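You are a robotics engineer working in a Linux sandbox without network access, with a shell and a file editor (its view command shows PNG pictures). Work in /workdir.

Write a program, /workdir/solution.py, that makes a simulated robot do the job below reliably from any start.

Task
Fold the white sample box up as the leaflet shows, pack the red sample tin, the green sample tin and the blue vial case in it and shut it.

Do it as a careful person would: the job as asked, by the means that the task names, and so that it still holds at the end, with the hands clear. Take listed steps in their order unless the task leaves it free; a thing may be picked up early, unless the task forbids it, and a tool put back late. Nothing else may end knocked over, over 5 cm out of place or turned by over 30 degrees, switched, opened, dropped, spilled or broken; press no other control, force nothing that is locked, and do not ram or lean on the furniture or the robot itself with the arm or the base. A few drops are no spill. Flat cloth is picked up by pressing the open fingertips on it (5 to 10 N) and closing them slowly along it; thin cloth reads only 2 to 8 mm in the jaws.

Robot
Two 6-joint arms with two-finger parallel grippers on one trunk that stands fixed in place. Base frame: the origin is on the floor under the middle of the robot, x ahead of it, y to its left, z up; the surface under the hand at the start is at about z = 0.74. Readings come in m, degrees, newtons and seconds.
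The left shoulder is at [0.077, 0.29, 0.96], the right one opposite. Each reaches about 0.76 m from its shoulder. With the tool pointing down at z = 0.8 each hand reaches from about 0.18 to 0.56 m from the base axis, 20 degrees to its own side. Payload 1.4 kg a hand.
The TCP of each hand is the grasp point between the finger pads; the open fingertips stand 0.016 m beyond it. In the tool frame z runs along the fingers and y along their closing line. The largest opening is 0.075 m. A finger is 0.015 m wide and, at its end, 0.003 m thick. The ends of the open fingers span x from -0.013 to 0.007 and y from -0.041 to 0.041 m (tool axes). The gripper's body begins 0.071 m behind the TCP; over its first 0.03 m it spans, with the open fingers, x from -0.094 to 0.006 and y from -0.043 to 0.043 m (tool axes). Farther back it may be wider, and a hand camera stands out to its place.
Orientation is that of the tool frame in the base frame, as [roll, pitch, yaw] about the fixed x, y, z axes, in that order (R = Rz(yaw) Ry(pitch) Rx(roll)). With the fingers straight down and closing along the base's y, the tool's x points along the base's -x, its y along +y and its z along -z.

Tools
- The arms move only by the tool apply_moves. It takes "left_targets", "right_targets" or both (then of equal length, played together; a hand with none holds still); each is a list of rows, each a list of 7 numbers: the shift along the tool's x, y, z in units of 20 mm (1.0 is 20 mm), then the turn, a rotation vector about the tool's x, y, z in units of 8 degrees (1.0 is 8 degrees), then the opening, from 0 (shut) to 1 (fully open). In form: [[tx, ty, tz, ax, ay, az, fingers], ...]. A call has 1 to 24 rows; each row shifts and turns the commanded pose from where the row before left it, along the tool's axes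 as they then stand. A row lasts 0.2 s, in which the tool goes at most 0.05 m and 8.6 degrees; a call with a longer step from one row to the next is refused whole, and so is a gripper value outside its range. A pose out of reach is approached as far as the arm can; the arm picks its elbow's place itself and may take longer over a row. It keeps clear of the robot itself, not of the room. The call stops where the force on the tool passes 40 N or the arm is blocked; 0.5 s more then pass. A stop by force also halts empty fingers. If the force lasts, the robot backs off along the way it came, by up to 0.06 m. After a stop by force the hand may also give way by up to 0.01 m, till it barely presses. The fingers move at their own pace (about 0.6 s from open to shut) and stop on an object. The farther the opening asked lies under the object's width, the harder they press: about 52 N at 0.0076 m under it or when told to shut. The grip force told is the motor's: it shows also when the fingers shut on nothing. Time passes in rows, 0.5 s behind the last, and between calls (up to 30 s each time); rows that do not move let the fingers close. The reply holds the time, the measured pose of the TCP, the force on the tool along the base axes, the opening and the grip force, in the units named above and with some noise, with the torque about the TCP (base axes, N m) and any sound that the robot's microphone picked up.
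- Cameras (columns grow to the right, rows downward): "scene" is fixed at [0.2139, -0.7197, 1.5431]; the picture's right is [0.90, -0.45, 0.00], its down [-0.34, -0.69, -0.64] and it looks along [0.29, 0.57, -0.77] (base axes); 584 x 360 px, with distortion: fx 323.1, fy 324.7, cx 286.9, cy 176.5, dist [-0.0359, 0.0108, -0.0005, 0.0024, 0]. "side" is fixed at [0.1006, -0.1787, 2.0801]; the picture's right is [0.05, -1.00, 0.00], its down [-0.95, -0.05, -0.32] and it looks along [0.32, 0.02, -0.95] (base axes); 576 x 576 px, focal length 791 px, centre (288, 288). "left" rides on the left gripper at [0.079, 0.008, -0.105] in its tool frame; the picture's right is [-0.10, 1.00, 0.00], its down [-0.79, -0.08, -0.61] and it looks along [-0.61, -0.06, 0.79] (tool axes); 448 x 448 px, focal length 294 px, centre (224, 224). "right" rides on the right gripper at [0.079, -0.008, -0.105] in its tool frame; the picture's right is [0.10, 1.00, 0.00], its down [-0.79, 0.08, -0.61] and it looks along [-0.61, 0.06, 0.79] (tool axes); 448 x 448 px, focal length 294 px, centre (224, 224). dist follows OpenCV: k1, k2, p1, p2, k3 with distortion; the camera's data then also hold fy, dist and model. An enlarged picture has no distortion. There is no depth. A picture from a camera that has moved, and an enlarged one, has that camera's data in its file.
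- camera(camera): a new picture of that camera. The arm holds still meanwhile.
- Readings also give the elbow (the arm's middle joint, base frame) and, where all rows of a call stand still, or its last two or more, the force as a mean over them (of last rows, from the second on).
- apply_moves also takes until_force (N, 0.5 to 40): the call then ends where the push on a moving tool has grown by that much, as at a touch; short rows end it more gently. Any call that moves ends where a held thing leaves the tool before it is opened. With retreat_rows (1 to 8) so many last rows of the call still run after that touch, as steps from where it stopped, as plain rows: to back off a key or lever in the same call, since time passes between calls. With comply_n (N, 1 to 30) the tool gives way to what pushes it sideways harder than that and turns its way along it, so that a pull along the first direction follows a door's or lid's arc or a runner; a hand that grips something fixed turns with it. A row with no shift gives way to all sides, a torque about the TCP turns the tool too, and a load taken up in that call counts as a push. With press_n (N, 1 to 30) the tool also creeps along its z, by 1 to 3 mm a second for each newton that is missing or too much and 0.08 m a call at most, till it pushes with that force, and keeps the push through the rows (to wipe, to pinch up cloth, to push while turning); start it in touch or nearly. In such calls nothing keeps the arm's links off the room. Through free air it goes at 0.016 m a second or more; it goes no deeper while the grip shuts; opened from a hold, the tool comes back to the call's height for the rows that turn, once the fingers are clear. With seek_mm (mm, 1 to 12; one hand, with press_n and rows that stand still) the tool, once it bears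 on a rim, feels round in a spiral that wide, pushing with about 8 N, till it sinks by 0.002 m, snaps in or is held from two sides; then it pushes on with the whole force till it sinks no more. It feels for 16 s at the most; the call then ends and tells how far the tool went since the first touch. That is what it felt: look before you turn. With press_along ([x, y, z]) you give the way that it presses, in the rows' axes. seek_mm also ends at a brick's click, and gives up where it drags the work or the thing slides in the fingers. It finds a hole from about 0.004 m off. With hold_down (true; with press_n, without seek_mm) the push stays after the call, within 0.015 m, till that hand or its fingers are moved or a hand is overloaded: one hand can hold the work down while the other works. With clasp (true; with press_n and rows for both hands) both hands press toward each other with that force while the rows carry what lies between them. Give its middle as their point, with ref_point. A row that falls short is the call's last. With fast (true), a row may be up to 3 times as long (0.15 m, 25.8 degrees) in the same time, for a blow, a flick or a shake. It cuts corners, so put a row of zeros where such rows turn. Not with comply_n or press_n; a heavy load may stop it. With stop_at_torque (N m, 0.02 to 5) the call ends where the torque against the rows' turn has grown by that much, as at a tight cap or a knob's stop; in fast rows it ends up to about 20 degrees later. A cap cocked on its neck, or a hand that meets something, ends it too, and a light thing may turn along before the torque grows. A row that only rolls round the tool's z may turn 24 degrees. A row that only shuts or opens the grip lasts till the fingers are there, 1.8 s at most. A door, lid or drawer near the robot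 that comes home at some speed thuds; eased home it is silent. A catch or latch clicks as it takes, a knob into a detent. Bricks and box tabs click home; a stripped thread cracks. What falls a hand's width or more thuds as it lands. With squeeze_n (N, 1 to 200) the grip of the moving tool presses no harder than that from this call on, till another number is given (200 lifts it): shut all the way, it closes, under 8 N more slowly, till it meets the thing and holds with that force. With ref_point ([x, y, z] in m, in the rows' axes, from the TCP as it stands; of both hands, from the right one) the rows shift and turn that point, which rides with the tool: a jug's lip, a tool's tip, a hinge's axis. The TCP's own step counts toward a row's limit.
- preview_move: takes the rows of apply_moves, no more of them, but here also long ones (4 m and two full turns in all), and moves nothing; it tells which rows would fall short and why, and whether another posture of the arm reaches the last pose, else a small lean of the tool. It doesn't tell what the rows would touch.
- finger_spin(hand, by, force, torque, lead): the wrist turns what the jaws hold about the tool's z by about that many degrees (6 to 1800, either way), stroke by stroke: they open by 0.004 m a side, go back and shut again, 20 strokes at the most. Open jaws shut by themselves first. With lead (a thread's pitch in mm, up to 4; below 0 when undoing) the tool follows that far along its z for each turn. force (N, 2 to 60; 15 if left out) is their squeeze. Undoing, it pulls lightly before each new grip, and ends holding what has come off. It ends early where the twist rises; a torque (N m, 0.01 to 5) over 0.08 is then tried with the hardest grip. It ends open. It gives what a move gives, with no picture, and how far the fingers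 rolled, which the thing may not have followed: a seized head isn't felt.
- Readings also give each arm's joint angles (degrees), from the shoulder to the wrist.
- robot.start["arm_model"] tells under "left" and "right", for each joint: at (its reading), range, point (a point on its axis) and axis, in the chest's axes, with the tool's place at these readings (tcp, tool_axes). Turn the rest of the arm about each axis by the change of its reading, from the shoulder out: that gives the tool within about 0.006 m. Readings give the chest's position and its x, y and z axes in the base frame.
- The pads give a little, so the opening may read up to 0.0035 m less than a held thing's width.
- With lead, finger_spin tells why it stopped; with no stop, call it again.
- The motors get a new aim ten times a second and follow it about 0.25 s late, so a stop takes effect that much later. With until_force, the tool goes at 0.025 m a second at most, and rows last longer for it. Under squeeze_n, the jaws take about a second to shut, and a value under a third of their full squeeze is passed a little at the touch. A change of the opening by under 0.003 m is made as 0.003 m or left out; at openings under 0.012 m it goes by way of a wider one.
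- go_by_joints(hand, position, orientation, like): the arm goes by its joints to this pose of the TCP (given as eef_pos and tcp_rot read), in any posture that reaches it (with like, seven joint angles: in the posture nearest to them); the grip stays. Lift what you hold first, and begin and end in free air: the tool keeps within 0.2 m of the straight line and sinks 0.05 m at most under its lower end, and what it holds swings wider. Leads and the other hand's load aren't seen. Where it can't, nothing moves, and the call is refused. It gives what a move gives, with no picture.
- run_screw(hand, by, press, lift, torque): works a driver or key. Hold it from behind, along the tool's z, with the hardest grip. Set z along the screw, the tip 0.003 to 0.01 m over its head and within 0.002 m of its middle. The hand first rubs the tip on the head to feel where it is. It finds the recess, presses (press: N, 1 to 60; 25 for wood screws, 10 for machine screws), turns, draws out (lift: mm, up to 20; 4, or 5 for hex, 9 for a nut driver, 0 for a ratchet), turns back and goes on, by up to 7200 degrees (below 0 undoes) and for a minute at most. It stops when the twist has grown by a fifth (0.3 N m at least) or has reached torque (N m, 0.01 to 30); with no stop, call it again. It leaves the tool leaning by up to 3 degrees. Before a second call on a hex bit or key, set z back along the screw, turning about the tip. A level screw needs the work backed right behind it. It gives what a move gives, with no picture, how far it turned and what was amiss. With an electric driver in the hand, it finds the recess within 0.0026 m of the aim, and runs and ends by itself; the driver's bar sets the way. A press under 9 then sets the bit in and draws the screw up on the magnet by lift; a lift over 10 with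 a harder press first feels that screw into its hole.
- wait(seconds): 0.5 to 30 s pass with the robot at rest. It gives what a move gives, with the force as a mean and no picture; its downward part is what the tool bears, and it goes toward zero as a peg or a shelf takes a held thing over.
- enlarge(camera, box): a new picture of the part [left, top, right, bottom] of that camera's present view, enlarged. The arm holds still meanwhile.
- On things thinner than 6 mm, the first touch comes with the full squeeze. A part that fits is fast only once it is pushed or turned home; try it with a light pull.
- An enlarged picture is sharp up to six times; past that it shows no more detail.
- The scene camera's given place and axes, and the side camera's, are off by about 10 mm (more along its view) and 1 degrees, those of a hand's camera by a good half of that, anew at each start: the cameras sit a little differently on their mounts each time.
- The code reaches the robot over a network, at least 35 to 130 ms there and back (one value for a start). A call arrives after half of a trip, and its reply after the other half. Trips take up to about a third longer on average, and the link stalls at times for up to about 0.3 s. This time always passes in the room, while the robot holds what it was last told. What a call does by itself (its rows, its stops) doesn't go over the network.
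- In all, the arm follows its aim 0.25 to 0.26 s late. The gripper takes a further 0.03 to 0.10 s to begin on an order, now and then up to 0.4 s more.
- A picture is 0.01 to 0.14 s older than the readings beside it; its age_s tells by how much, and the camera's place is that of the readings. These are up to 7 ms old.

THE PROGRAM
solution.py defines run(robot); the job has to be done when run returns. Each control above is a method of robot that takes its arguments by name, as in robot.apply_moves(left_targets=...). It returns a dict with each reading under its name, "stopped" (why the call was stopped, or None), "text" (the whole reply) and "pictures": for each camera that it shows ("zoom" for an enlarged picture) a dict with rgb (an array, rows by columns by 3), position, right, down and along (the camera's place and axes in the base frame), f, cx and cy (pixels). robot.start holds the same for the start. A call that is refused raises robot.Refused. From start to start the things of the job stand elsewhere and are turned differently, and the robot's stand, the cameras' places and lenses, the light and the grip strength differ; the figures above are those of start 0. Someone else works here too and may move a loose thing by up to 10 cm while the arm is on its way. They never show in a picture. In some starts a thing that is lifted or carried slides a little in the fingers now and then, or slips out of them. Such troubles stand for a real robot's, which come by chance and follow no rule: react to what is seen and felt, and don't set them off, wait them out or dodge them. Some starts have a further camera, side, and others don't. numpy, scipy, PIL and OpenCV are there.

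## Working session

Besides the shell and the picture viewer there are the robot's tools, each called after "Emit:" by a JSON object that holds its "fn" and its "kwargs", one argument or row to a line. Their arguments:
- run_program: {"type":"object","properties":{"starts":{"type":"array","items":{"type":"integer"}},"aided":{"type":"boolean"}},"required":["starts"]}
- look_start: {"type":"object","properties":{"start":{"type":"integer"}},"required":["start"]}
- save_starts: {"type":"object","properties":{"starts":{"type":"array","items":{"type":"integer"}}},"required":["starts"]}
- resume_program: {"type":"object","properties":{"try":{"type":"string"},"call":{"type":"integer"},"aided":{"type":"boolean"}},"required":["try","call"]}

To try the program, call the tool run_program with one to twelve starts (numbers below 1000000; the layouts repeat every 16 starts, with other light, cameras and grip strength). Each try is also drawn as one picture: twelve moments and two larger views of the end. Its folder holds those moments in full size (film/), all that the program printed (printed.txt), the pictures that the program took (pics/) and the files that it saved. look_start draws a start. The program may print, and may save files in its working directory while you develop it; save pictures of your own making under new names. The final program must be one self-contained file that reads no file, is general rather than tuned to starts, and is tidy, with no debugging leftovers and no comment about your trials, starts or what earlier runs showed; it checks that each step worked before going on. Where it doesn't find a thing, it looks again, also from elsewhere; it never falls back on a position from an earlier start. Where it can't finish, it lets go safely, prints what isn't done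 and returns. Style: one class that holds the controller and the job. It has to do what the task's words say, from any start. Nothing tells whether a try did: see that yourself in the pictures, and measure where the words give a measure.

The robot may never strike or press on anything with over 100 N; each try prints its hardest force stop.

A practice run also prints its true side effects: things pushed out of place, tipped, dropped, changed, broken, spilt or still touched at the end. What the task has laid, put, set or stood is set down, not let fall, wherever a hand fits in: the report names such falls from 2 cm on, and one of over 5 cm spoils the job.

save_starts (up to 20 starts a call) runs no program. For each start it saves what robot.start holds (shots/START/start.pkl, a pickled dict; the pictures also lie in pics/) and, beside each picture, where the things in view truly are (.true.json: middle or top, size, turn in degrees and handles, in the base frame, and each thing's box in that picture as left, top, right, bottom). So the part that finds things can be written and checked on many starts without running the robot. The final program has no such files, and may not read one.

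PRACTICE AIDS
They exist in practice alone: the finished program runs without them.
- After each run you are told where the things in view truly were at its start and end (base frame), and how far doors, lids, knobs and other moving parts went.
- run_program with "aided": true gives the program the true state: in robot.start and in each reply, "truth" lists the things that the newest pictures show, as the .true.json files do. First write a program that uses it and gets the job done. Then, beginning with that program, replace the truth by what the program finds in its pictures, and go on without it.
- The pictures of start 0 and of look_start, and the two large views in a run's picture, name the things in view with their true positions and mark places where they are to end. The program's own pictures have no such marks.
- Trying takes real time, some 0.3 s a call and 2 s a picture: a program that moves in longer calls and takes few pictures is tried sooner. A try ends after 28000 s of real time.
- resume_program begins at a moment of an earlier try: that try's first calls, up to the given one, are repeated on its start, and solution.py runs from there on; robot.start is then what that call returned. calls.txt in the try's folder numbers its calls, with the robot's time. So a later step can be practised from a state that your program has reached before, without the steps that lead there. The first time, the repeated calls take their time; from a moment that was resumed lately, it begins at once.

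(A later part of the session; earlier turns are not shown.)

```bash
cd /workdir && cat src/d_fold.py src/e_lid.py
```

```text
    # ------------------------------------------------------------ holding and moving the blank

    def hold(self, hand, spot, turn, force=17):
        """Has a hand's shut fingers press the card down at spot, unless they do so already."""
        if self.arms[hand].holds != spot:
            self.park(OTHER[hand])
            self.lift_off(hand)
            self.approach(hand, vec(*spot, 65), turn, 0)
            self.move({hand: [vec(*spot, 25), *landing(vec(*spot, CARD + 1), push(z=-force))]}, step=15)
            self.arms[hand].holds = spot

    def lift_off(self, hand):
        """Takes a hand's load off and raises it above the box's walls."""
        place = self.aim(hand)[0]
        self.arms[hand].holds = None
        if place[2] < 65:
            self.move({hand: [(None, None, None, push()), vec(*place[:2], 72)]}, step=35, rest=1)

    def park(self, hand):
        """Takes a hand out of the other's way."""
        place, turn = self.to_box(PARKED[hand], DOWN)
        self.lift_off(hand)
        if norm(self.aim(hand)[0] - place) > 25:
            self.move({hand: [(self.aim(hand)[0] + 30 * UP, None, None, push()), (place, turn, FULL_OPENING)]}, step=40, swing=8.3)

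    def slide(self, goal):
        """Slides the box toward goal (x, y in the base frame) under the right hand's open fingertips, which slip a little."""
        self.berth, traction = goal, .7
        for stroke in range(5):
            if norm(goal - self.mean[:2]) < 11:
                return True
            self.park(LEFT)
            turn, shift = tool(-self.mean[3]), vec(*(goal - self.mean[:2]), 0) @ self.box_frame()[1]
            for spot in (vec(0, -20, CARD), vec(-30, -30, CARD), vec(-50, -35, CARD), vec(0, -180, CARD)):
                if self.leeway(RIGHT, (spot, turn), (spot + shift / traction, turn)) > 4:
                    break
            if stroke == 0:
                self.approach(RIGHT, spot + 65 * UP, turn, FULL_OPENING)
            start, shift = self.mean[:2].copy(), vec(*(goal - self.mean[:2]), 0) @ self.box_frame()[1]
            along = shift / norm(shift)
            self.move({RIGHT: [spot + 65 * UP, spot + 25 * UP, *landing(spot, push(z=-14))]}, step=18)
            landed = self.tip(RIGHT)[0]
            self.move({RIGHT: [(None, None, None, push(*(6 * along[:2]), -14)), spot + shift / traction + 4 * along]}, step=14, rest=1)
            moved = self.tip(RIGHT)[0] - landed
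            self.trace(RIGHT, 'slid')
            self.move({RIGHT: [(landed * UP + (landed + moved) * (1 - UP), None, None, push(z=-8))]})
            self.lift_off(RIGHT)
            self.mean[:2] += traction * (self.box_frame()[1] @ moved)[:2]
            self.loosen_box(4 + .15 * norm(shift), 2 + .03 * norm(shift))
            if not self.look(RIGHT).good:
                break
            traction = np.clip(norm(self.mean[:2] - start) / max(norm(moved), 1), .55, 1)
        return norm(goal - self.mean[:2]) < 11

    def moor(self, berth):
        """Slides the box to a berth unless it lies near enough to that to be worked on."""
        self.berth, away = berth, self.mean[:2] - berth
        return (-13 < away[0] < 13 and abs(away[1]) < 28) or self.slide(berth)

    def carry(self, side, goal):
        """Takes the box by a raised side wall and slides it to goal (x, y, yaw in the base frame)."""
        self.berth, start = goal[:2], self.mean[[0, 1, 3]]
        if norm(goal[:2] - start[:2]) < 10 and abs(goal[2] - start[2]) < 4:
            return True
        self.park(LEFT)
        out, place, turn = rz(CREASES[side][1])[:, 0], vec(*CREASES[side][0], 22), tool(90) @ ry(-12)
        self.approach(RIGHT, place + 6 * out + 50 * UP, turn, 60, {side: 4})
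        self.move({RIGHT: [place + 6 * out, (place + 2 * out, None, 25), (place, None, 0)]}, step=12, rest=4, squeeze_n=45)
        self.trace(RIGHT, 'gripped')
        if self.width(RIGHT) > .8:
            start = self.mean[[0, 1, 3]]
            poses = np.linspace(start, goal, int(max(norm(goal[:2] - start[:2]) / 15, abs(goal[2] - start[2]) / 3)) + 2)[1:]
            self.loosen_box(5, 2)
            self.move({RIGHT: [self.to_box(vec(x, y, self.mean[2]) + rz(yaw) @ (place + 2 * UP), rz(yaw) @ turn)
                               for x, y, yaw in poses]}, rest=2)
            self.mean[[0, 1, 3]] = goal
        self.move({RIGHT: [(place + 3 * out, None, 20), (place + 8 * out, None, 50), (), place + 8 * out + 60 * UP]},
                  rest=1, squeeze_n=200)
        self.gauge(RIGHT, side, (70,))
        return norm(goal[:2] - self.mean[:2]) < 16 and abs(goal[2] - self.mean[3]) < 6

    # ------------------------------------------------------------ folding

    def pinch(self, name):
        """Lifts a flat panel's edge well off the table with one hand.

        One pad is closed against the panel's edge while the other fingertip, pressed on the card, slides
        just over the crease. The hand then rolls about the crease and takes the panel along.
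        """
        if self.folds[name] > 13:
            return True
        hand = LEFT if name == 'inner' else RIGHT
        spot, outward, length = CREASES[name]
        out, hinge, span = rz(outward)[:, 0], vec(*spot, CARD), length - 5
        pressure, tilts = (25, (-3.5, -4.5, -2.5)) if outward == 180 else (21, (-2, -1, -3.5))

        def station(inset, lean, width, opening=None, force=pressure, share=1., inward=0):
            along = out * cos(lean) + UP * sin(lean)
            return (hinge - inset * out + along * width / 2, tool((outward + 90) % 180, lean, outward) @ ry(-skew),
                    opening or width, push(*(-force * UP - inward * along), at=-along * width / 2 * share))

        # A lean along the crease can spare the wrist, but it weakens the bite.
        for roll, skew in [(54, 0), (50, 0), *sorted(product(range(34, 48, 2), (0, 8, 16, 24)), key=lambda way: way[1] - 7 * way[0])]:
            if self.leeway(hand, station(10, -3, length + 15), station(-3, roll, span)) > 2.5:
                break
        for k, tilt in enumerate(tilts):
            self.moor(self.berth)
            self.park(OTHER[hand])
            down = station(10, tilt, length + 15, force=18, share=.2)
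            self.approach(hand, down[0] + 55 * UP, down[1], FULL_OPENING, {name: 3}, height=55 if k else 85)
            self.move({hand: [(down[0] + 25 * UP, *down[1:3]), *landing(down[0], down[3])]}, step=15)
            self.move({hand: [station(min(10, width - length + 2), tilt, width, share=.2)
                              for width in np.linspace(length + 15, span, 6)[1:]]}, rest=1)
            self.move({hand: [station(-3, tilt, span, span + 4, share=.7)]}, rest=1)
            self.move({hand: [station(-3, tilt, span, span - 8, share=.7, inward=4)]}, rest=4, squeeze_n=10)
            self.trace(hand, f'bite {name} {roll} {skew} {tilt}')
            lean = 0
            if self.width(hand) > length - 7.5 and self.grip(hand) > 4:
                lean = roll
                self.move({hand: [station(-3, part, span, span - 8, inward=4) for part in np.linspace(tilt, roll, 25)[1:]]})
                self.call('wait', seconds=1.5)
                self.trace(hand, 'roll')
            held = lean and self.grip(hand) > 3.5
            self.move({hand: [station(-3, lean, span + 6, span + 11, 12)]}, rest=1, squeeze_n=200)
            free = station(-3, lean, span + 6, span + 11, 0)
            self.move({hand: [free, free[0] + 16 * UP, (down[0] + 60 * UP, down[1], FULL_OPENING)]}, step=30, swing=8, rest=1)
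            self.loosen_box(4, 1)
            self.folds[name] = set_angle(roll) - 2 if held else min(lean, 10)
            if self.gauge(hand, name, (0, 20)) > (13 if held else 18):
                return True
        return False

    def sweep(self, name):
        """Pushes a lifted panel far over with the right hand's shut fingers, sets the crease and eases it back."""
        way, (_, outward, length) = SWEEPS[name], CREASES[name]
        if self.folds[name] >= way.least:
            return True
        if not self.pinch(name):
            return False
        self.moor(self.berth)
        self.hold(LEFT, *way.holder)
        out, hinge = rz(outward)[:, 0], vec(*way.spot, CARD / 2)

        def station(fold, share=1):
            along, normal = out * cos(fold) + UP * sin(fold), out * sin(fold) - UP * cos(fold)
            force = (np.interp(fold, (60, 90, 163), (2.5, 4.5, 7.5)) + way.extra * np.clip((fold - 135) / 20, 0, 1.3)) * share
            force *= np.clip((fold - angle) / max(10, angle - 20), 0, 1)
            if fold < 90:
                depth = min(np.interp(fold, (65, 90), (15, 10)), max(length * sin(fold) * .47, 6))
                return hinge + length * along + CARD / 2 * normal - depth * UP + way.offset * out, way.turn, 0, push(*(-force * out))
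            return (hinge + (length - 10) * along + (CARD / 2 + way.offset * sin(fold)) * normal,
                    rot(np.cross(UP, out) * np.interp(fold, (90, 135), (0, way.lean))) @ way.turn, 0, push(*(-force * normal)))

        angle = self.folds[name]
        self.approach(RIGHT, station(angle)[0] + 22 * out + 55 * UP, way.turn, 0, {name: 4})
        angle = self.folds[name]
        start, peak = station(angle)[0], way.peak + 4 * (angle > way.least - 12)
        self.move({RIGHT: [start + 22 * out + 20 * UP, start + 18 * out + 11 * UP, start + 15 * out + 7 * UP]}, step=12, rest=1)
        self.trace(RIGHT, 'high')
        self.move({RIGHT: [start + 12 * out + 4 * UP, start + 8 * out + 2 * UP, start + 4 * out + UP]}, step=12, rest=1, mend=.6)
        self.trace(RIGHT, 'low')
        legs = np.r_[angle, np.linspace(angle + 10, peak, int((peak - angle) / 22) + 2)]
        for first, last in zip(legs, legs[1:]):
            self.move({RIGHT: [station(fold) for fold in np.linspace(first, last, 4)[1:]]}, step=8, mend=.6)
            self.trace(RIGHT, f'leg {last:.0f}')
            if norm(self.lag(RIGHT)) > 22:
                peak = max(first, angle)
                break
        else:
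            self.move({RIGHT: [()]}, rest=19, mend=.6)
            self.trace(RIGHT, 'peak')
        back = max(set_angle(peak) - 20, 10)
        self.move({RIGHT: [*(station(fold, 0) for fold in np.linspace(peak, back, 7)), station(back)[0] + 8 * out + 50 * UP]},
                  step=15, rest=1)
        self.loosen_box(3, 1.5)
        self.folds[name] = max(set_angle(peak) + 3, angle)
        ears = [ear for ear in NAMES if PANELS[ear][0] == name]
        self.folds.update({ear: min(self.folds[ear], -30) for ear in ears if self.folds[ear] < 20 and peak > 145})
        return self.gauge(RIGHT, name, range(20, 100, 18), **dict.fromkeys(ears, 8)) >= way.least

    def fold_ear(self, which, end):
        """Takes an ear by its faces and turns it in about its crease, while the side wall stays upright."""
        side, ear = which + ' side', f'{which} {end} ear'
        across, along = 1 if which == 'far' else -1, 1 if end == 'front' else -1
        hand, peak, least = (LEFT, 154, 83) if end == 'front' else (RIGHT, 160, 88)
        if self.folds[ear] >= least:
            return True
        peak += 5 * (self.folds[ear] > least - 12)
        self.hold(OTHER[hand], *(((0, -30), tool(0, 30, 70)) if hand == LEFT else ON_BASE))

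        def spot(fold, radius=38):
            return vec(across * (86.5 - radius * sin(fold)), along * (78.2 + radius * cos(fold)), 31)

        def station(fold, opening):
            return spot(fold), tool(across * along * (fold - 90)) @ ry(-14 * (across > 0) * fold / peak), opening

        def beside():
            """Where the open jaws come down round the ear."""
            if self.folds[ear] > first:
                return spot(self.folds[ear])
            inward = spot(first + 1) - spot(first - 1)
            return spot(self.folds[ear], 40) + 8 * inward / norm(inward)

        first = next((fold for fold in (0, 8, 16) if self.leeway(hand, station(fold, 0)) > 4), 24)
        self.approach(hand, beside() + 50 * UP, station(max(first, self.folds[ear]), 0)[1], 54, {side: 3, ear: 8})
        around, first = beside(), max(first, self.folds[ear])
        self.move({hand: [(around + 25 * UP, station(first, 0)[1]), around + 8 * UP, around]}, step=12, rest=1)
        self.move({hand: [((around + spot(first)) / 2, None, 30), station(first, 12)]}, step=8, rest=1)
        self.clench(hand, 0, 22)
        self.trace(hand, 'ear held')
        held = self.width(hand) > 1.8
        if held:
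            self.move({hand: [station(fold, 0) for fold in np.linspace(first, peak, 18)[1:]]}, swing=8)
            self.call('wait', seconds=4)
            self.trace(hand, 'ear peak')
            held = self.width(hand) > 1.8
            self.move({hand: [station(fold, 0) for fold in np.linspace(peak, set_angle(peak) + 3, 8)[1:]]}, swing=8)
            self.folds[ear] = set_angle(peak)
        place = self.aim(hand)[0]   # the ear is looked at from beside it, since it doesn't show edge on
        self.move({hand: [(None, None, 25), (), place + 32 * UP, (place + (0, 45 * along, 55), None, 50)]}, rest=1, squeeze_n=200)
        self.loosen_box(2, 1)
        return self.gauge(hand, ear, (72,) if held else range(-30, 100, 20), **{side: 2}) >= least

    def roll_front(self):
        """Raises the front wall by its inner wall, rolls that over the ears and presses the tabs home."""
        across, turn = -58, tool(0, 26, 180)

        def station(front, top, inner, depth, opening, force):
            """One fingertip on the inner wall's outer face, the other that opening farther forward."""
            frame, total = panel_frames({'front': front, 'top': top, 'inner': inner})['inner'], front + top + inner
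            if total < 90:
                place, along = frame[0] @ vec(across, 185, 0) + frame[1] + vec(0, 3.5, -depth), vec(0, -1, 0)
            else:
                place, along = frame[0] @ vec(across, 183.9 - depth, 0) + frame[1], vec(0, -sin(total), cos(total))
                place = place + vec(0, np.interp(total, (150, 210), (3, 0)), 0)
            opening = opening if opening > 0 else 83.1 - opening - place[1]
            return place + (0, opening / 2, 0), turn, opening, push(*(force * along))

        self.hold(RIGHT, (-40, -10), tool(0, 30, 80))
        self.approach(LEFT, vec(across, 198, 70), turn, 0, {'inner': 4})
        lifted = self.folds['inner']
        grip = np.clip(46.4 * sin(lifted) / 2, 6, 10)
        path = [station(97 * part, 13 * min(1, 3 * part), lifted + (58 - lifted) * part, np.interp(part, (.2, .5), (grip, 10)),
                        np.interp(part, (.15, .75), (.1, 58)), 3) for part in np.linspace(0, 1, 17)]
        start = path[0][0]
        self.move({LEFT: [start + (0, 20, 16), start + (0, 16, 8), start + (0, 11, 3), start + (0, 5, 1)]}, step=12, rest=1, squeeze_n=200)
        self.trace(LEFT, 'low')
        self.move({LEFT: path}, step=10)
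        self.trace(LEFT, 'over')
        self.move({LEFT: [station(front, 13, inner, 9, -gap, force) for front, inner, gap, force in (
            (96, 70, 14, 4), (96, 80, 12, 4), (96, 90, 10, 5), (94, 100, 8, 6), (94, 110, 6, 7), (94, 120, 4, 7))]}, step=8, rest=1)
        self.trace(LEFT, 'down')
        self.move({LEFT: [(vec(across, 73, 24), turn, 22, push(z=-5))]}, rest=1)
        heard = self.move({LEFT: [(vec(across, 78, 24), turn, 0, push(z=-3))]}, rest=4)
        self.trace(LEFT, 'squeezed')
        heard += self.move({LEFT: [(None, None, 13)]}, rest=3)
        # The gripper's body now lies over the middle of the ridge and presses it down.
        for height, force in ((20, 6), (16, 12), (14, 18), (12, 24), (12, 24), (11, 26), (10, 28)):
            heard += self.move({LEFT: [(vec(across, 76, height), turn, 13, push(z=-force, at=(110, 0, 35)))]}, step=6, rest=2)
            if force > 20:
                heard += self.move({LEFT: [(None, None, 0)]}, rest=4) + self.move({LEFT: [(None, None, 13)]}, rest=3)
            self.trace(LEFT, 'pressed')
            if heard.count('click') >= 2:
                break
        self.move({LEFT: [(None, None, 30, push())]}, rest=2)
        self.move({LEFT: [self.aim(LEFT)[0] + 60 * UP]})
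        self.loosen_box(3, 1.5)
        if heard.count('click') < 2:
            return False
        self.folds.update(dict.fromkeys(('front', 'top', 'inner', 'far side', 'near side', 'far front ear', 'near front ear'), 89.5))
        return True

    # ------------------------------------------------------------ the lid

    @staticmethod
    def on_lid(name, distance, back, lid, flap=0):
        """A point on the outer face of the lid or its flap, that far from the crease, and the face's inward normal."""
        turn, shift = panel_frames({'back': back, 'lid': lid, 'flap': flap})[name]
        return turn @ vec(0, PANELS[name][1][1] - distance, 0) + shift, turn[:, 2]

    def lift_lid(self, peak=57):
        """Takes the upright flap by its faces and lifts the lid and the back wall about the base's crease."""
        def station(back, opening, force=0, distance=19):
            fold = min(flap, 112 - back)
            place, inward = self.on_lid('flap', distance, back, 0, fold)
            return place + CARD / 2 * inward, tool(0, 90 - fold - back, 90), opening, push(*(force * rx(-back) @ vec(0, -3, 1)))

        if self.folds['back'] + self.folds['lid'] > 11:
            return True
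        self.hold(LEFT, (0, 5), tool(0, 30, -70))
        flap = self.folds['flap']
        self.approach(RIGHT, *station(0, 40, distance=75)[:3], {'flap': 3})
        flap = self.folds['flap']
        self.move({RIGHT: [station(0, 40, distance=30), station(0, 40), station(0, 14)]}, step=12, rest=1)
        self.clench(RIGHT, 0, 20)
        self.trace(RIGHT, 'flap held')
        rest = 0
        if self.width(RIGHT) > 1.8:
            rest = set_angle(peak) + 2
            self.move({RIGHT: [station(back, 0, 1) for back in np.linspace(0, peak, 13)[1:]]}, rest=8)
            self.trace(RIGHT, 'lifted')
            self.move({RIGHT: [station(back, 0) for back in np.linspace(peak, rest, 6)[1:]]})
        self.move({RIGHT: [station(rest, 30), (), station(rest, 30, distance=80)]}, rest=1, squeeze_n=200)
        self.folds['back'] = max(rest - 12, 0)
        return self.gauge(RIGHT, 'back', (0, 18), lid=2, flap=3) + self.folds['lid'] > 11

    def raise_lid(self):
        """Pushes the lifted lid over the upright from behind, sets both its creases and eases it back."""
        def station(angle, force=0, gap=0):
            place, inward = self.on_lid('lid', 130, min(angle, 90), max(angle - 90, 0))
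            return place - (3 + gap + 20 * sin(max(53 - angle, 0))) * inward, tool(0, 50, 90), 0, push(*(force * inward))

        if not self.lift_lid():
            return False
        self.hold(LEFT, (0, 5), tool(0, 30, -70))
        rest = self.folds['back'] + self.folds['lid']
        start = station(rest, gap=12)
        self.travel({RIGHT: (start[0] + (0, -60, 30), *start[1:3])}, height=130 + rest)
        self.move({RIGHT: [start[0] + (0, -35, 5), start, *(station(angle, .8) for angle in np.linspace(rest, 120, 18))]})
        self.call('wait', seconds=4)
        self.trace(RIGHT, 'peak')
        self.move({RIGHT: [*(station(angle) for angle in np.linspace(114, 48, 10)), station(48)[0] + (0, -50, 0),
                           (BEHIND_LID, tool(0, 45, 90), FULL_OPENING)]}, rest=1)
        self.folds.update(back=43, lid=12)
        self.lift_off(LEFT)
        self.travel({LEFT: (vec(0, 20, 150), tool(0, 35, -90), FULL_OPENING)})
        return self.gauge(LEFT, 'back', (5, 23), lid=4) > 32

    def swing_lid(self):
        """The right hand's open jaws bring the lid over till one fingertip is on it and the other behind the back wall."""
        def jaws(back, lid, force, gap=0):
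            place, inward = self.on_lid('lid', 57, back, lid)
            return (place - gap * inward - FULL_OPENING / 2 * vec(0, cos(45), sin(45)), tool(0, 45, 90), FULL_OPENING,
                    push(*(force * inward)))

        def stop(force, gap=0):
            return vec(0, 85 + gap, 28), tool(0, 45, -90), 0, push(y=-force)

        self.approach(LEFT, stop(0, 15)[0] + 60 * UP, *stop(0)[1:3], {'back': 5, 'lid': 4})
        back, lid = self.folds['back'], self.folds['lid']
        start = jaws(back, lid, 0, 24)
        self.move({RIGHT: [(vec(0, *self.aim(RIGHT)[0][1:]), *start[1:3])]})
        self.move({LEFT: [stop(0, 15), stop(0, 5), stop(0)], RIGHT: [start[0] + (0, -40, 15), start[0] + (0, -15, 0), start]}, rest=1)
        self.trace(RIGHT, 'behind')
        for way in ([(fold, lid, 1.5) for fold in np.linspace(back, 90, 8)], [(90, fold, 2) for fold in np.linspace(lid, 62, 8)]):
            stations = [jaws(*pose) for pose in way]
            self.move({RIGHT: stations, LEFT: [stop(station[3][1] / 2) for station in stations]}, step=10, rest=1)
            self.trace(RIGHT, 'over')
        self.move({RIGHT: [self.aim(RIGHT)[0] + (0, 4, 0)]}, rest=1)
        self.folds.update({'back': 90, 'lid': 60, 'far back ear': 91, 'near back ear': 91})
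        self.move({LEFT: [stop(0, 30), vec(0, 125, 135)]}, rest=1)
        self.loosen_box(4, 1.5)
        fit = self.look(LEFT, {'lid': 5, 'flap': 4}, [{'lid': fold} for fold in (60, 48, 72, 36)])
        return fit.good and 42 < self.folds['lid'] < 72

    def tuck_flap(self):
        """The left hand takes the lid's front corner between its fingertips, bends the flap in and leads it into the box."""
        rest, lid = self.folds['flap'], self.folds['lid']
        backing = self.aim(RIGHT)[3]

        def corner(fold, flap, gap=0):
            upper, down = self.on_lid('lid', 122, 90, fold)
            lower, inward = self.on_lid('flap', 24, 90, fold, flap)
            span = lower - upper - gap / 2 * inward
            return (upper + span / 2 - gap * down, tool(0, max(np.degrees(np.arctan2(-span[2], span[1])), -6), -90), norm(span),
                    push(*(.11 * max(flap - rest, 0) * inward + (gap == 0) * down)))

        first, middle = corner(lid, rest, 16), max(lid, 65)
        self.move({LEFT: [self.aim(LEFT)[0] + 30 * UP, (first[0] + (0, 10, 20), *first[1:3]), first, corner(lid, rest, 7)]},
                  step=15, rest=1)
        self.trace(LEFT, 'near')
        for way in ([(lid, rest), ((lid + middle) / 2, rest + 5), (middle, rest + 10)],
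                    [(middle, flap) for flap in np.linspace(rest + 15, 110, 5)],
                    [(fold, 110) for fold in (70, 73, 76)], [(78, 110), (80, 107), (82, 102)]):
            stations = [corner(*pose) for pose in way]
            self.move({LEFT: stations, RIGHT: [(None, None, None, backing + push(y=-station[3][1])) for station in stations]},
                      step=8, rest=1)
            self.trace(LEFT, 'tuck')
        upper = self.on_lid('lid', 122, 90, 82)[0]
        self.move({LEFT: [(upper + (0, 18, 0), tool(0), 36, push(z=-1))], RIGHT: [(None, None, None, backing)]}, rest=1)
        self.trace(LEFT, 'above')
        # One fingertip comes to rest on the front wall's ridge, so the other leaves the lid flush with it.
        self.move({LEFT: [(vec(0, 58, height), tool(0), 36, push(z=-force)) for height, force in ((66, 1), (59, 2), (53, 3), (51, 6))]},
                  step=8, rest=1)
        self.trace(LEFT, 'pressed')
        self.move({RIGHT: [(self.aim(RIGHT)[0] + (0, -60, 30), None, None, push()), BEHIND_LID]})
        self.call('wait', seconds=3)
        self.trace(LEFT, 'pressed')
        self.move({LEFT: [(None, None, None, push()), vec(0, 70, 90), (vec(0, 125, 135), tool(0, 45, -90), 0)]})

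    def shut_lid(self):
        """Shuts the lid with its wings and flap inside, and sees that it stays so."""
        before = {name: self.folds[name] for name in ('back', 'lid', 'flap')}
        if self.swing_lid():
            self.tuck_flap()
        else:
            self.move({RIGHT: [(self.aim(RIGHT)[0] + (0, -60, 0), None, None, push()), BEHIND_LID]})
        self.call('wait', seconds=3)
        self.loosen_box(5, 2)
        self.folds.update(back=88, lid=92, flap=86)
        sprung = [{'back': 86, 'lid': 80}, {'back': 85, 'lid': 66, 'flap': before['flap']}, {**before, 'back': 75, 'lid': 52},
                  {**before, 'back': 56, 'lid': 45}, {**before, 'back': 52, 'lid': 28}]
        fit = self.look(LEFT, {'back': 3, 'lid': 3}, [{}, *sprung])
        if not fit.good:
            raise Mishap('the lid cannot be made out')
        return self.folds['back'] > 80 and self.folds['back'] + self.folds['lid'] > 174
```

```bash
cd /workdir && cat src/f_items.py src/g_job.py src/x_dbg.py exp/all.py
```

```text
    # ------------------------------------------------------------ the items

    def note_items(self, view, turn, eye):
        """Notes where the items lie that a picture shows; turn and eye are its camera's in the base frame."""
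        seen = {}
        for name in ITEMS:
            found = find_item(view, name, turn, eye - self.mean[2] * UP)
            if found and 200 < found.place[0] < 750 and -450 < found.place[1] < 430:
                seen[name] = found
                old = self.items.get(name)
                if old is None or found.misfit < 3 or norm(found.place - old.place) > 60:
                    self.items[name] = found
        self.trace(LEFT, seen)
        return seen

    def see_items(self):
        view, q = self.snap(LEFT)
        return self.note_items(view, *self.camera_pose(LEFT, q))

    def seek(self, names):
        """Looks for items from one place after another, and lastly with the fixed cameras."""
        for name in names:
            self.items.pop(name, None)
        for vantage in VANTAGES:
            self.travel({LEFT: (*self.to_box(vantage, tool(0, 10)), FULL_OPENING)})
            self.see_items()
            if all(name in self.items and self.items[name].misfit < 3 for name in names):
                return True
        for view in self.fixed_views():
            if any(name not in self.items for name in names):
                self.note_items(view, view.turn, view.eye)
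        return all(name in self.items for name in names)

    def item_place(self, name):
        """Where an item lies in the box's frame, and its outline there."""
        found = self.items[name]
        place, turn = self.to_box(vec(*found.place[:2], self.mean[2]), rz(found.yaw))
        return place, place[:2] + ITEMS[name].outline @ turn[:2, :2].T

    def in_box(self, name):
        return self.folds['front'] > 60 and (np.abs(self.item_place(name)[0][:2]) < 80).all()

    def packed(self, name):
        """Whether an item lies flat on the box's floor, clear of where the wings and the flap come down."""
        outline, found = self.item_place(name)[1], self.items[name]
        return (np.abs(outline + (0, 2)) < (72, 64)).all() and found.misfit < 3 and found.place[2] < 11

    def clearance(self, name, points):
        """How far points in the box's frame stay from the other items."""
        outlines = [self.item_place(other)[1].astype(np.float32) for other in self.items if other != name]
        return min((-cv2.pointPolygonTest(outline, tuple(map(float, point[:2])), True) for outline in outlines for point in points),
                   default=99)

    def grasp_for(self, name):
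        """The best place, turn and opening for taking an item from straight above; None if it is too far for that."""
        item, place, best = ITEMS[name], self.item_place(name)[0], (-np.inf, None)
        if item.outline is RIM:
            yaws = np.arange(-90, 91, 15)
        else:
            yaws = (self.items[name].yaw - self.mean[3]) % 180 + vec(0, -180)
        for yaw in yaws:
            for opening in (FULL_OPENING, item.width + 12):
                fingers = np.array([place + rz(yaw) @ vec(x, side * (opening / 2 + y), 0)
                                    for side in (1, -1) for x in (-7, 20) for y in (0, 9)])
                room = self.clearance(name, fingers)
                if self.in_box(name):
                    room = min(room, (vec(85, 75) - 10 - np.abs(fingers[:, :2])).min())
                merit = min(room, 8) + opening / 30 - abs(yaw + self.mean[3]) / 60
                if merit > best[0] and self.leeway(LEFT, (place, tool(yaw)), (place + 70 * UP, tool(yaw))) > 3:
                    best = merit, (place + (1 + CARD * self.in_box(name)) * UP, tool(yaw), opening)
        return best[1]

    def touch_for(self, name):
        """The place, turn and opening for setting the fingertips on the top of an item, however far it lies."""
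        place, way = self.item_place(name)[0] + ITEM_HEIGHT * UP, self.items[name].place[:2] - SHOULDER
        toward = np.degrees(np.arctan2(way[1], way[0])) - self.mean[3]
        turns = [tool(toward + 75, lean, toward) for lean in range(10, 61, 5)]
        return place, next((turn for turn in turns if self.leeway(LEFT, (place, turn), (place + 65 * UP, turn)) > 5), turns[-1]), 0

    def hover(self, name):
        """Brings the open hand over an item and looks, till the item lies where it was believed to."""
        for _ in range(5):
            if name not in self.items and not self.seek([name]):
                break
            before = self.items[name]
            place, turn, _ = self.grasp_for(name) or self.touch_for(name)
            self.travel({LEFT: (place + 65 * UP, turn, FULL_OPENING)})
            found = self.see_items().get(name)
            if found is None:
                del self.items[name]
                continue
            self.items[name] = found
            turned = 0 if ITEMS[name].outline is RIM else abs((found.yaw - before.yaw + 90) % 180 - 90)
            if norm((found.place - before.place)[:2]) < (22 if found.misfit < 3 else 6) and turned < 25:
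                return
        raise Mishap(f'the {name} is not found')

    def waiting_spot(self, name, poses, sliding=False):
        """A spot (base frame) within reach that is clear of the other items and of the box at these poses."""
        start, (radius, reach) = self.items[name].place[:2], (25, 460) if ITEMS[name].outline is RIM else (40, 420)

        def merit(spot):
            way = np.linspace(start, spot, 12)[1:] if sliding else spot[None]
            room = self.clearance(name, self.to_box(flat(way, TABLE), DOWN)[0]) - radius
            cost = norm(spot - start) / 60 if sliding else spot[0] / 60 - spot[1] / 30
            return 3 * min(room - 22, 0) + 3 * min(self.room_left(spot, poses) - radius, 0) - cost

        return max((vec(x, y) for x in np.arange(max(self.edge + 14 + radius, 280), 600, 8) for y in range(WAITING_ROW, 120, -15)
                    if norm(vec(x, y) - SHOULDER) < reach), key=merit)

    def room_left(self, point, poses):
        """How far a point (base frame) stays from the room that the box takes up at these poses."""
        room = ROOM if self.folds['front'] < 60 else np.minimum(ROOM, np.float32((180, 130)))
        return min(-cv2.pointPolygonTest(room, tuple(map(float, (point - pose[:2]) @ rz(pose[2])[:2, :2])), True) for pose in poses)

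    def draw_near(self, name, poses):
        """Slides an item that is too far to be grasped to a waiting spot, under the shut fingertips."""
        place, turn, _ = self.touch_for(name)
        spot = self.waiting_spot(name, poses, sliding=True)
        goal = self.to_box(vec(*spot, self.mean[2] + ITEM_HEIGHT), DOWN)[0]
        along = (goal - place) / norm(goal - place)
        self.move({LEFT: [(place + 40 * UP, turn, 0), place + 20 * UP, *landing(place, push(z=-10))]}, step=12)
        self.trace(LEFT, 'on item')
        if self.tip(LEFT)[0][2] > 7:
            self.move({LEFT: [(None, None, None, push(*(4 * along[:2]), -10)), goal]}, step=14, rest=1)
            self.trace(LEFT, 'drawn')
            reached = self.tip(LEFT)[0]
            self.move({LEFT: [(vec(*reached[:2], ITEM_HEIGHT), None, None, push(z=-5))]})
            self.items[name].place = self.to_base(reached, DOWN)[0] * (1, 1, 0)
        self.lift_off(LEFT)

    def pick(self, name):
        """Takes the item under the open hand and lifts it just clear of the others."""
        place, turn, opening = self.grasp_for(name)
        self.move({LEFT: [(place + 45 * UP, turn, opening), place + 25 * UP, *landing(place, push(z=-3))]}, step=12, rest=1)
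        self.clench(LEFT, 0, 40)
        self.trace(LEFT, 'picked')
        if not self.has(name):
            self.move({LEFT: [(None, None, opening), (), ()]}, squeeze_n=200)
            self.lift_off(LEFT)
            return False
        self.held = name
        self.move({LEFT: [(None, None, None, push()), place + 28 * UP]}, step=12)
        return True

    def has(self, name):
        return abs(self.width(LEFT) - ITEMS[name].width + 1) < 6 and self.grip(LEFT) > 10

    def set_down(self, place, turn):
        """Lowers the held item till it stands, lets go of it and raises the hand; False if it has slipped out."""
        name, kept = self.held, self.has(self.held)
        if kept:
            self.move({LEFT: [(place + 26 * UP, turn), place + 16 * UP, *landing(place, push(z=-3))]}, step=10, rest=1)
            self.trace(LEFT, 'set down')
            kept = self.has(name)
        self.held = None
        place, turn = self.aim(LEFT)[:2]
        self.move({LEFT: [(None, None, ITEMS[name].width + 9, push()), (), (), place + 14 * UP, place + 32 * UP,
                          (vec(*place[:2], 72), None)]}, step=14, squeeze_n=200)
        self.move({LEFT: [(None, None, FULL_OPENING)]}, rest=2)
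        self.items[name].place = self.to_base(place, turn)[0] * (1, 1, 0)
        if name not in self.see_items():
            del self.items[name]
        return kept

    def clear_away(self, name, poses):
        """Sees to it that an item lies out of the way of the box at these poses."""
        def clear():
            return min(self.room_left(point, poses) for point in self.items[name].place[:2]
                       + ITEMS[name].outline @ rz(self.items[name].yaw)[:2, :2].T) > 0

        if name in self.items and clear():
            return True
        self.hover(name)
        if clear():
            return True
        if self.grasp_for(name) is None:
            self.draw_near(name, poses)
            self.hover(name)
        elif self.pick(name):
            goal, turn = self.to_box(vec(*self.waiting_spot(name, poses), self.mean[2] + 1), DOWN)
            self.move({LEFT: [(goal + 28 * UP, turn)]}, rest=1)
            self.set_down(goal, turn)
        return name in self.items and clear()

    def pack(self, name):
        """Sets an item down on its spot in the box."""
        item = ITEMS[name]
        self.hover(name)
        if self.packed(name) and norm(self.item_place(name)[0][:2] - item.spot) < 12:
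            return True
        if self.grasp_for(name) is None:
            self.draw_near(name, [self.mean[[0, 1, 3]]])
            self.hover(name)
        if self.grasp_for(name) is None or not self.pick(name):
            return False
        start, spot = self.aim(LEFT)[0], vec(*item.spot, CARD + 1)
        yaw = max((90, -90), key=lambda yaw: self.leeway(LEFT, (spot, tool(yaw))))
        turn, halfway = tool(yaw), tool((yaw + rotvec(self.aim(LEFT)[1] @ DOWN)[2]) / 2)
        before = vec(spot[0], 145, 28) if start[1] > 145 else start
        self.move({LEFT: [(before, halfway), vec(*before[:2], 61), (vec(*spot[:2], 61), turn)]}, rest=2)
        if self.has(name):
            fit, arm = self.look(LEFT), self.arms[LEFT]
            if not fit.good:
                raise Mishap('the box is not where it was')
            found = find_item(fit.view, name, DOWN @ arm.mount.turn, DOWN @ (arm.eye - TIP))
            self.trace(LEFT, {name: found})
            if found and found.misfit < 3:
                spot = spot - turn @ DOWN @ vec(np.clip(found.place[0], -15, 15), 0, 0)
            self.move({LEFT: [vec(*spot[:2], 58)]})
        kept = self.set_down(spot, turn)
        return kept and name in self.items and self.packed(name)

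    # ------------------------------------------------------------ the job

    def fixed_views(self):
        return [make_view(self.call('camera', camera=name)['pictures'][name])
                for name in ('side', 'scene') if name in self.cameras]

    def survey(self):
        """Finds the flat blank and the table's edge, and calibrates both hands on the blank."""
        views = self.fixed_views()
        finds = [(view, *find_blank(view)) for view in views]
        finds = [(view, pose) for view, score, pose in finds if score > .5]
        if not finds:
            self.park(RIGHT)
            self.park(LEFT)
            return False
        self.mean[[0, 1, 3]] = finds[0][1]
        self.cov[:4], self.cov[:, :4] = 0, 0
        self.cov[:4, :4] = np.diag(vec(*[12 if len(finds) > 1 else 25] * 2, 2, 1.5) ** 2)
        margin = max(find_table_edge(*found) for found in finds) if len(finds) == 1 else find_table_edge(*finds[0])
        self.park(LEFT)
        for hand, shoulder, spot, turn in ((RIGHT, SHOULDER * (1, -1), (-20, -40, 90), tool(0)),
                                           (LEFT, SHOULDER, (-30, 130, 120), tool(0, 25, -70))):
            place = self.to_base(vec(*spot), turn)[0]
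            place[:2] = shoulder + (place[:2] - shoulder) * min(1, 450 / norm(place[:2] - shoulder))
            self.travel({hand: (*self.to_box(place, turn), FULL_OPENING)}, rest=3)
            if not self.look(hand).good:
                return False
            if hand == RIGHT:
                self.park(RIGHT)
        self.edge = min(self.mean[0] - margin, 320)
        return True

    def plan_route(self):
        """Which side wall is raised first and where that is done, where the second is, and where the rest is folded."""
        x, y, yaw = self.mean[[0, 1, 3]]
        self.edge = min(self.edge, *(item.place[0] - 30 for item in self.items.values()))
        farther = max(self.edge - 296, 0)   # the near creases have to be on the table while they are pressed
        route = Record(first='far side', second='near side', straight=vec(404 + farther, -58 - 1.2 * farther, 0),
                       bench=vec(max(390, self.edge + 88), -8, 0))
        route.nearer, reachable = vec(404, route.straight[1]), route.straight[0] + 5
        if yaw > 3 and x > 395:
            route.first, route.second = route.second, route.first
            reachable = 318 + farther - (rz(yaw) @ vec(*CREASES['near side'][0], 0))[0]
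        x = min(x, reachable)
        if y < -142:    # on its way to the left the blank has to pass in front of the leaflet
            x, y = min(x, FREE_DEPTH - (SAMPLES[:, 1:3] @ rz(yaw)[0, :2]).max()), -130
        route.drawn, route.stage = vec(x, self.mean[1], yaw), vec(x, y, yaw)
        route.poses = np.vstack([np.linspace(*ends, 6)[1:] for ends in zip(
            (self.mean[[0, 1, 3]], route.drawn, route.stage, route.straight), (route.drawn, route.stage, route.straight, route.bench))])
        return route

    def recover(self):
        """After a mishap: sets down what is held, raises both hands and takes their true poses as the commanded ones."""
        for hand in self.arms:
            if hand == LEFT and self.held:
                continue
            for rows in ([(None, None, min(self.width(hand) + 15, FULL_OPENING), push()), (), ()],
                         [self.aim(hand)[0] + np.clip(95 - self.tip(hand)[0][2], 10, 80) * UP]):
                with suppress(Mishap):
                    self.move({hand: rows}, squeeze_n=200)
            self.arms[hand].holds = None
            self.take_over(hand)
        if self.held:
            place, turn = self.aim(LEFT)[:2]
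            with suppress(Mishap):
                self.set_down(vec(*place[:2], 2), turn)
            self.held = None
            self.take_over(LEFT)
        self.loosen_box(8, 3)

    def attempt(self, what, step, *arguments, tries=4):
        """Does a step, and does it again till its own check shows that it has worked."""
        trouble = 'its check failed'
        for _ in range(tries):
            try:
                self.trace(None, what)
                if step(*arguments):
                    return
            except Mishap as mishap:
                trouble = mishap
                self.trace(None, f'MISHAP {mishap}')
                self.recover()
        raise Unfinished(f'could not {what}: {trouble}')

    def steps(self):
        """The job's steps in their order: what each is, its method and its arguments."""
        yield 'find the blank', self.survey
        yield 'find the items', self.seek, list(ITEMS)
        route = self.plan_route()
        for name in sorted(ITEMS, key=lambda name: norm(self.items[name].place[:2] - SHOULDER)):
            yield f'move the {name} out of the way', self.clear_away, name, route.poses
        yield 'draw the blank near', self.slide, route.drawn[:2]
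        yield 'slide the blank to the left', self.slide, route.stage[:2]
        yield f'raise the {route.first}', self.sweep, route.first
        yield 'set the box straight', self.carry, route.first, route.straight
        for name in ('near side', 'near wing'):
            yield f'break the crease of the {name}', self.pinch, name
        yield 'draw the box within reach', self.moor, route.nearer
        for name in ('far side', 'far wing', 'flap', 'inner'):
            yield f'break the crease of the {name}', self.pinch, name
        for name in (route.second, route.first):
            yield f'raise the {name}', self.sweep, name
        yield 'slide the box toward the left hand', self.slide, route.bench[:2]
        for end in ('back', 'front'):
            for which in ('far', 'near'):
                yield f'fold in the {which} {end} ear', self.fold_ear, which, end
        yield 'roll the front wall over the ears', self.roll_front
        for name in ('near wing', 'far wing', 'flap'):
            yield f'fold the {name}', self.sweep, name
        yield 'raise the lid', self.raise_lid
        for name in ITEMS:
            yield f'pack the {name}', self.pack, name
        yield 'shut the lid', self.shut_lid

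    def work(self):
        try:
            for hand in self.arms:
                self.take_over(hand)
            for what, step, *arguments in self.steps():
                self.attempt(what, step, *arguments)
            print('The box is folded, packed and shut.')
        except (Unfinished, self.robot.Refused) as trouble:
            print(f'Not done: {trouble}; the steps after that were left out.')
        with suppress(Mishap, self.robot.Refused):
            self.recover()


np.set_printoptions(precision=1, suppress=True, linewidth=200)
TRUE_NAMES = {'right side': 'near side', 'left side': 'far side', 'right back ear': 'near back ear', 'left back ear': 'far back ear',
  'right front ear': 'near front ear', 'left front ear': 'far front ear', 'front wall': 'front', 'wall top': 'top', 'inner wall': 'inner',
  'back wall': 'back', 'lid': 'lid', 'right lid wing': 'near wing', 'left lid wing': 'far wing', 'lid flap': 'flap'}
def log(*a):
    with open('dbg.txt', 'a') as f: print(*a, file=f)
def short(n): return ''.join(w[0] for w in n.split()) if ' ' in n else n
class Dbg(BoxJob):
    n = 0; truth = None
    def call(s, control, **k):
        r = BoxJob.call(s, control, **k); s.n += 1; s.truth = r.get('truth', s.truth)
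        if 'left_eef_pos' in r:
            for l in r['text'].split('\n'):
                if l.strip() and not l.startswith(('time_s', 'left_', 'right_', 'chest', 'left joints', 'right joints', 'stops so far')): log('   MSG', s.n, l[:200])
            if control == 'apply_moves':
                with open('joints.txt', 'a') as f:
                    for h, a in s.arms.items():
                        if h+'_targets' in k: print(s.n, int(h == RIGHT), *np.round(np.r_[a.q, s.read_joints(h)-a.q, a.drag, a.strain, a.trim], 3), file=f)
        return r
    def mark(s, tag):
        import pickle
        d = {k: v for k, v in s.__dict__.items() if k not in ('robot', 'state', 'v0')}
        d['pics0'] = {c: {k: (np.zeros(np.shape(v), np.uint8) if k == 'rgb' else v) for k, v in p.items()} for c, p in getattr(s, 'pics0', None).items()}
        d['state0'] = {k: v for k, v in s.state.items() if k != 'pictures'}
        pickle.dump(d, open(f'mark_{tag}.pkl', 'wb')); log(f'MARK {tag} call {s.n} t={s.state["time_s"]:.0f}')
    @classmethod
    def make(c, robot):
        if 'SAVED' not in globals():
            s = c(robot); s.pics0 = robot.start['pictures']; return s
        import pickle, base64, zlib
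        s = c.__new__(c); s.__dict__.update(pickle.loads(zlib.decompress(base64.b64decode(SAVED)))); s.robot = robot; s.state = robot.start
        for a in s.arms.values(): a.trim = getattr(a, 'trim', np.zeros(6))
        if not hasattr(s, 'berth'): s.berth = s.mean[:2].copy()
        if 'left_eef_pos' not in s.state: s.call('wait', seconds=.5)
        return s
    def tfolds(s):
        return {TRUE_NAMES.get(t['name'][17:], t['name'][17:]): t['now'] for t in s.truth or [] if 'now' in t and t['name'].startswith('white sample box')}
    def tbox(s):
        for t in s.truth or []:
            if t['name'] == 'white sample box': return vec(t['centre'][0]*1000, t['centre'][1]*1000, t['centre'][2]*1000-1.5, (t['yaw'] % 360)-180, t['tilt'])
    def from_truth(s):
        s.truth = s.truth or s.robot.start['truth']; b = s.tbox(); s.mean[[0, 1, 3]] = b[[0, 1, 3]]; s.folds.update(s.tfolds())
        s.cov[:4, :] = 0; s.cov[:, :4] = 0; s.cov[:4, :4] = np.diag(vec(1, 1, .5, .5)**2)
    def ang(s):
        b = s.tbox(); o = ' '.join(f'{short(k)}={v:.0f}' for k, v in sorted(s.tfolds().items()) if abs(v) > .7 and (abs(v-89.6) > 1.5 or k in ('lid', 'back', 'flap')))
        return o + ('' if b is None else f' | d {b[:4]-s.mean[:4]} t{b[4]:.0f}'.replace('  ', ' '))
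    def say(s, h, tag=''):
        p, R = s.tip(h); a = s.aim(h)
        log(s.n, tag, h[0], p, 'e', p-a[0], 'r', rotvec(R@a[1].T), 'F', vec(*s.state[h+'_wrist_force'])@s.box_frame()[1], 'w', round(s.state[h+'_width']*1000, 1), 'g', round(s.state[h+'_grip_force']), s.ang())
    def look(s, h, loose=None, guesses=({},)):
        import pickle
        pickle.dump((h, loose, guesses, {k: v for k, v in s.__dict__.items() if k in ('mean', 'cov', 'folds', 'arms')}, {k: v for k, v in s.state.items() if k != 'pictures'}), open(f'look{s.n+1:03d}.pkl', 'wb'))
        p0, R0 = s.tip(h); f = BoxJob.look(s, h, loose, guesses)
        if f is None: log(s.n, 'look', h, 'no eye'); return f
        p, R = s.tip(h)
        log(s.n, 'look', h[0], 'ok' if f.good else 'BAD', len(f.fitting), '-', len(f.missing), 'dp', p-p0, 'dr', rotvec(R@R0.T), ' '.join(f'{short(k)}={s.folds[k]:.0f}{support(f, k)}' for k in loose or {}))
        im = cv2.resize(np.ascontiguousarray(f.view.rgb[..., ::-1]), None, fx=2, fy=2, interpolation=cv2.INTER_CUBIC)
        for pts, col, r in ((f.found.expected, (0, 0, 255), 6), (f.found.pixels, (0, 255, 0), 4)):
            for u in pts: cv2.circle(im, tuple(int(round(a)) for a in ((u+.5)*2-.5)*4), r, col, -1, cv2.LINE_AA, 2)
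        cv2.imwrite(f'fit{s.n:03d}.jpg', im)
        return f
    def zoom(s, cam, p=(0, 0, 20), size=330):
        v = make_view(s.pics0[cam]) if not hasattr(s, 'v0') or cam not in s.v0 else s.v0[cam]
        s.v0 = {**getattr(s, 'v0', {}), cam: v}
        c = (s.to_base(vec(*p), np.eye(3))[0]-v.eye)@v.turn; uv = project(v, c); r = size/2*v.focal[0]/c[2]; uv = np.clip(uv, r, v.size-r)
        return s.call('enlarge', camera=cam, box=[int(uv[0]-r), int(uv[1]-r), int(uv[0]+r), int(uv[1]+r)])
    def titem(s, n):
        for t in s.truth or []:
            if t['name'] == n: return vec(t['centre'][0]*1000, t['centre'][1]*1000, t['centre'][2]*1000-750.5, t['yaw'], t['tilt'])
    def trace(s, h, tag):
        if h is None:
            log('==', s.n, f't={s.state["time_s"]:.0f}', tag, s.ang())
            if tag.startswith('MISHAP'): print(' ', s.n, s.last, tag[:150])
            elif tag == getattr(s, 'last', None): print(' ', s.n, 'again:', tag)
            else: s.last = tag
        elif isinstance(tag, dict):
            log(s.n, 'items', *(f'{n[0]} {f.place} y{f.yaw%180:.0f} m{f.misfit:.1f} T{s.titem(n)};' for n, f in tag.items() if f))
        else: s.say(h, tag)
    def go(s, until=None):
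        try:
            if not hasattr(s, 'todo'):
                for h in s.arms: s.take_over(h)
                g = s.steps()
                for _ in range(2):
                    what, step, *a = next(g); s.attempt(what, step, *a)
                s.todo = [(k+2, what, step.__name__, a) for k, (what, step, *a) in enumerate(g)]
                log('edge', s.edge, 'route', s.plan_route())
            while s.todo and s.todo[0][0] != until:
                k, what, step, a = s.todo[0]; s.mark(k); s.last = None
                s.attempt(what, getattr(s, step), *a); s.todo.pop(0)
            s.mark(until or 'end')
            print('DONE', f't={s.state["time_s"]:.0f}', s.ang())
        except (Unfinished, s.robot.Refused) as trouble:
            print('FAILED', s.n, getattr(s, 'todo', [[0]])[0][0], trouble, s.ang())
        if until is None:
            with suppress(Mishap, s.robot.Refused): s.recover()


def run(robot):
    Dbg.make(robot).go()
```

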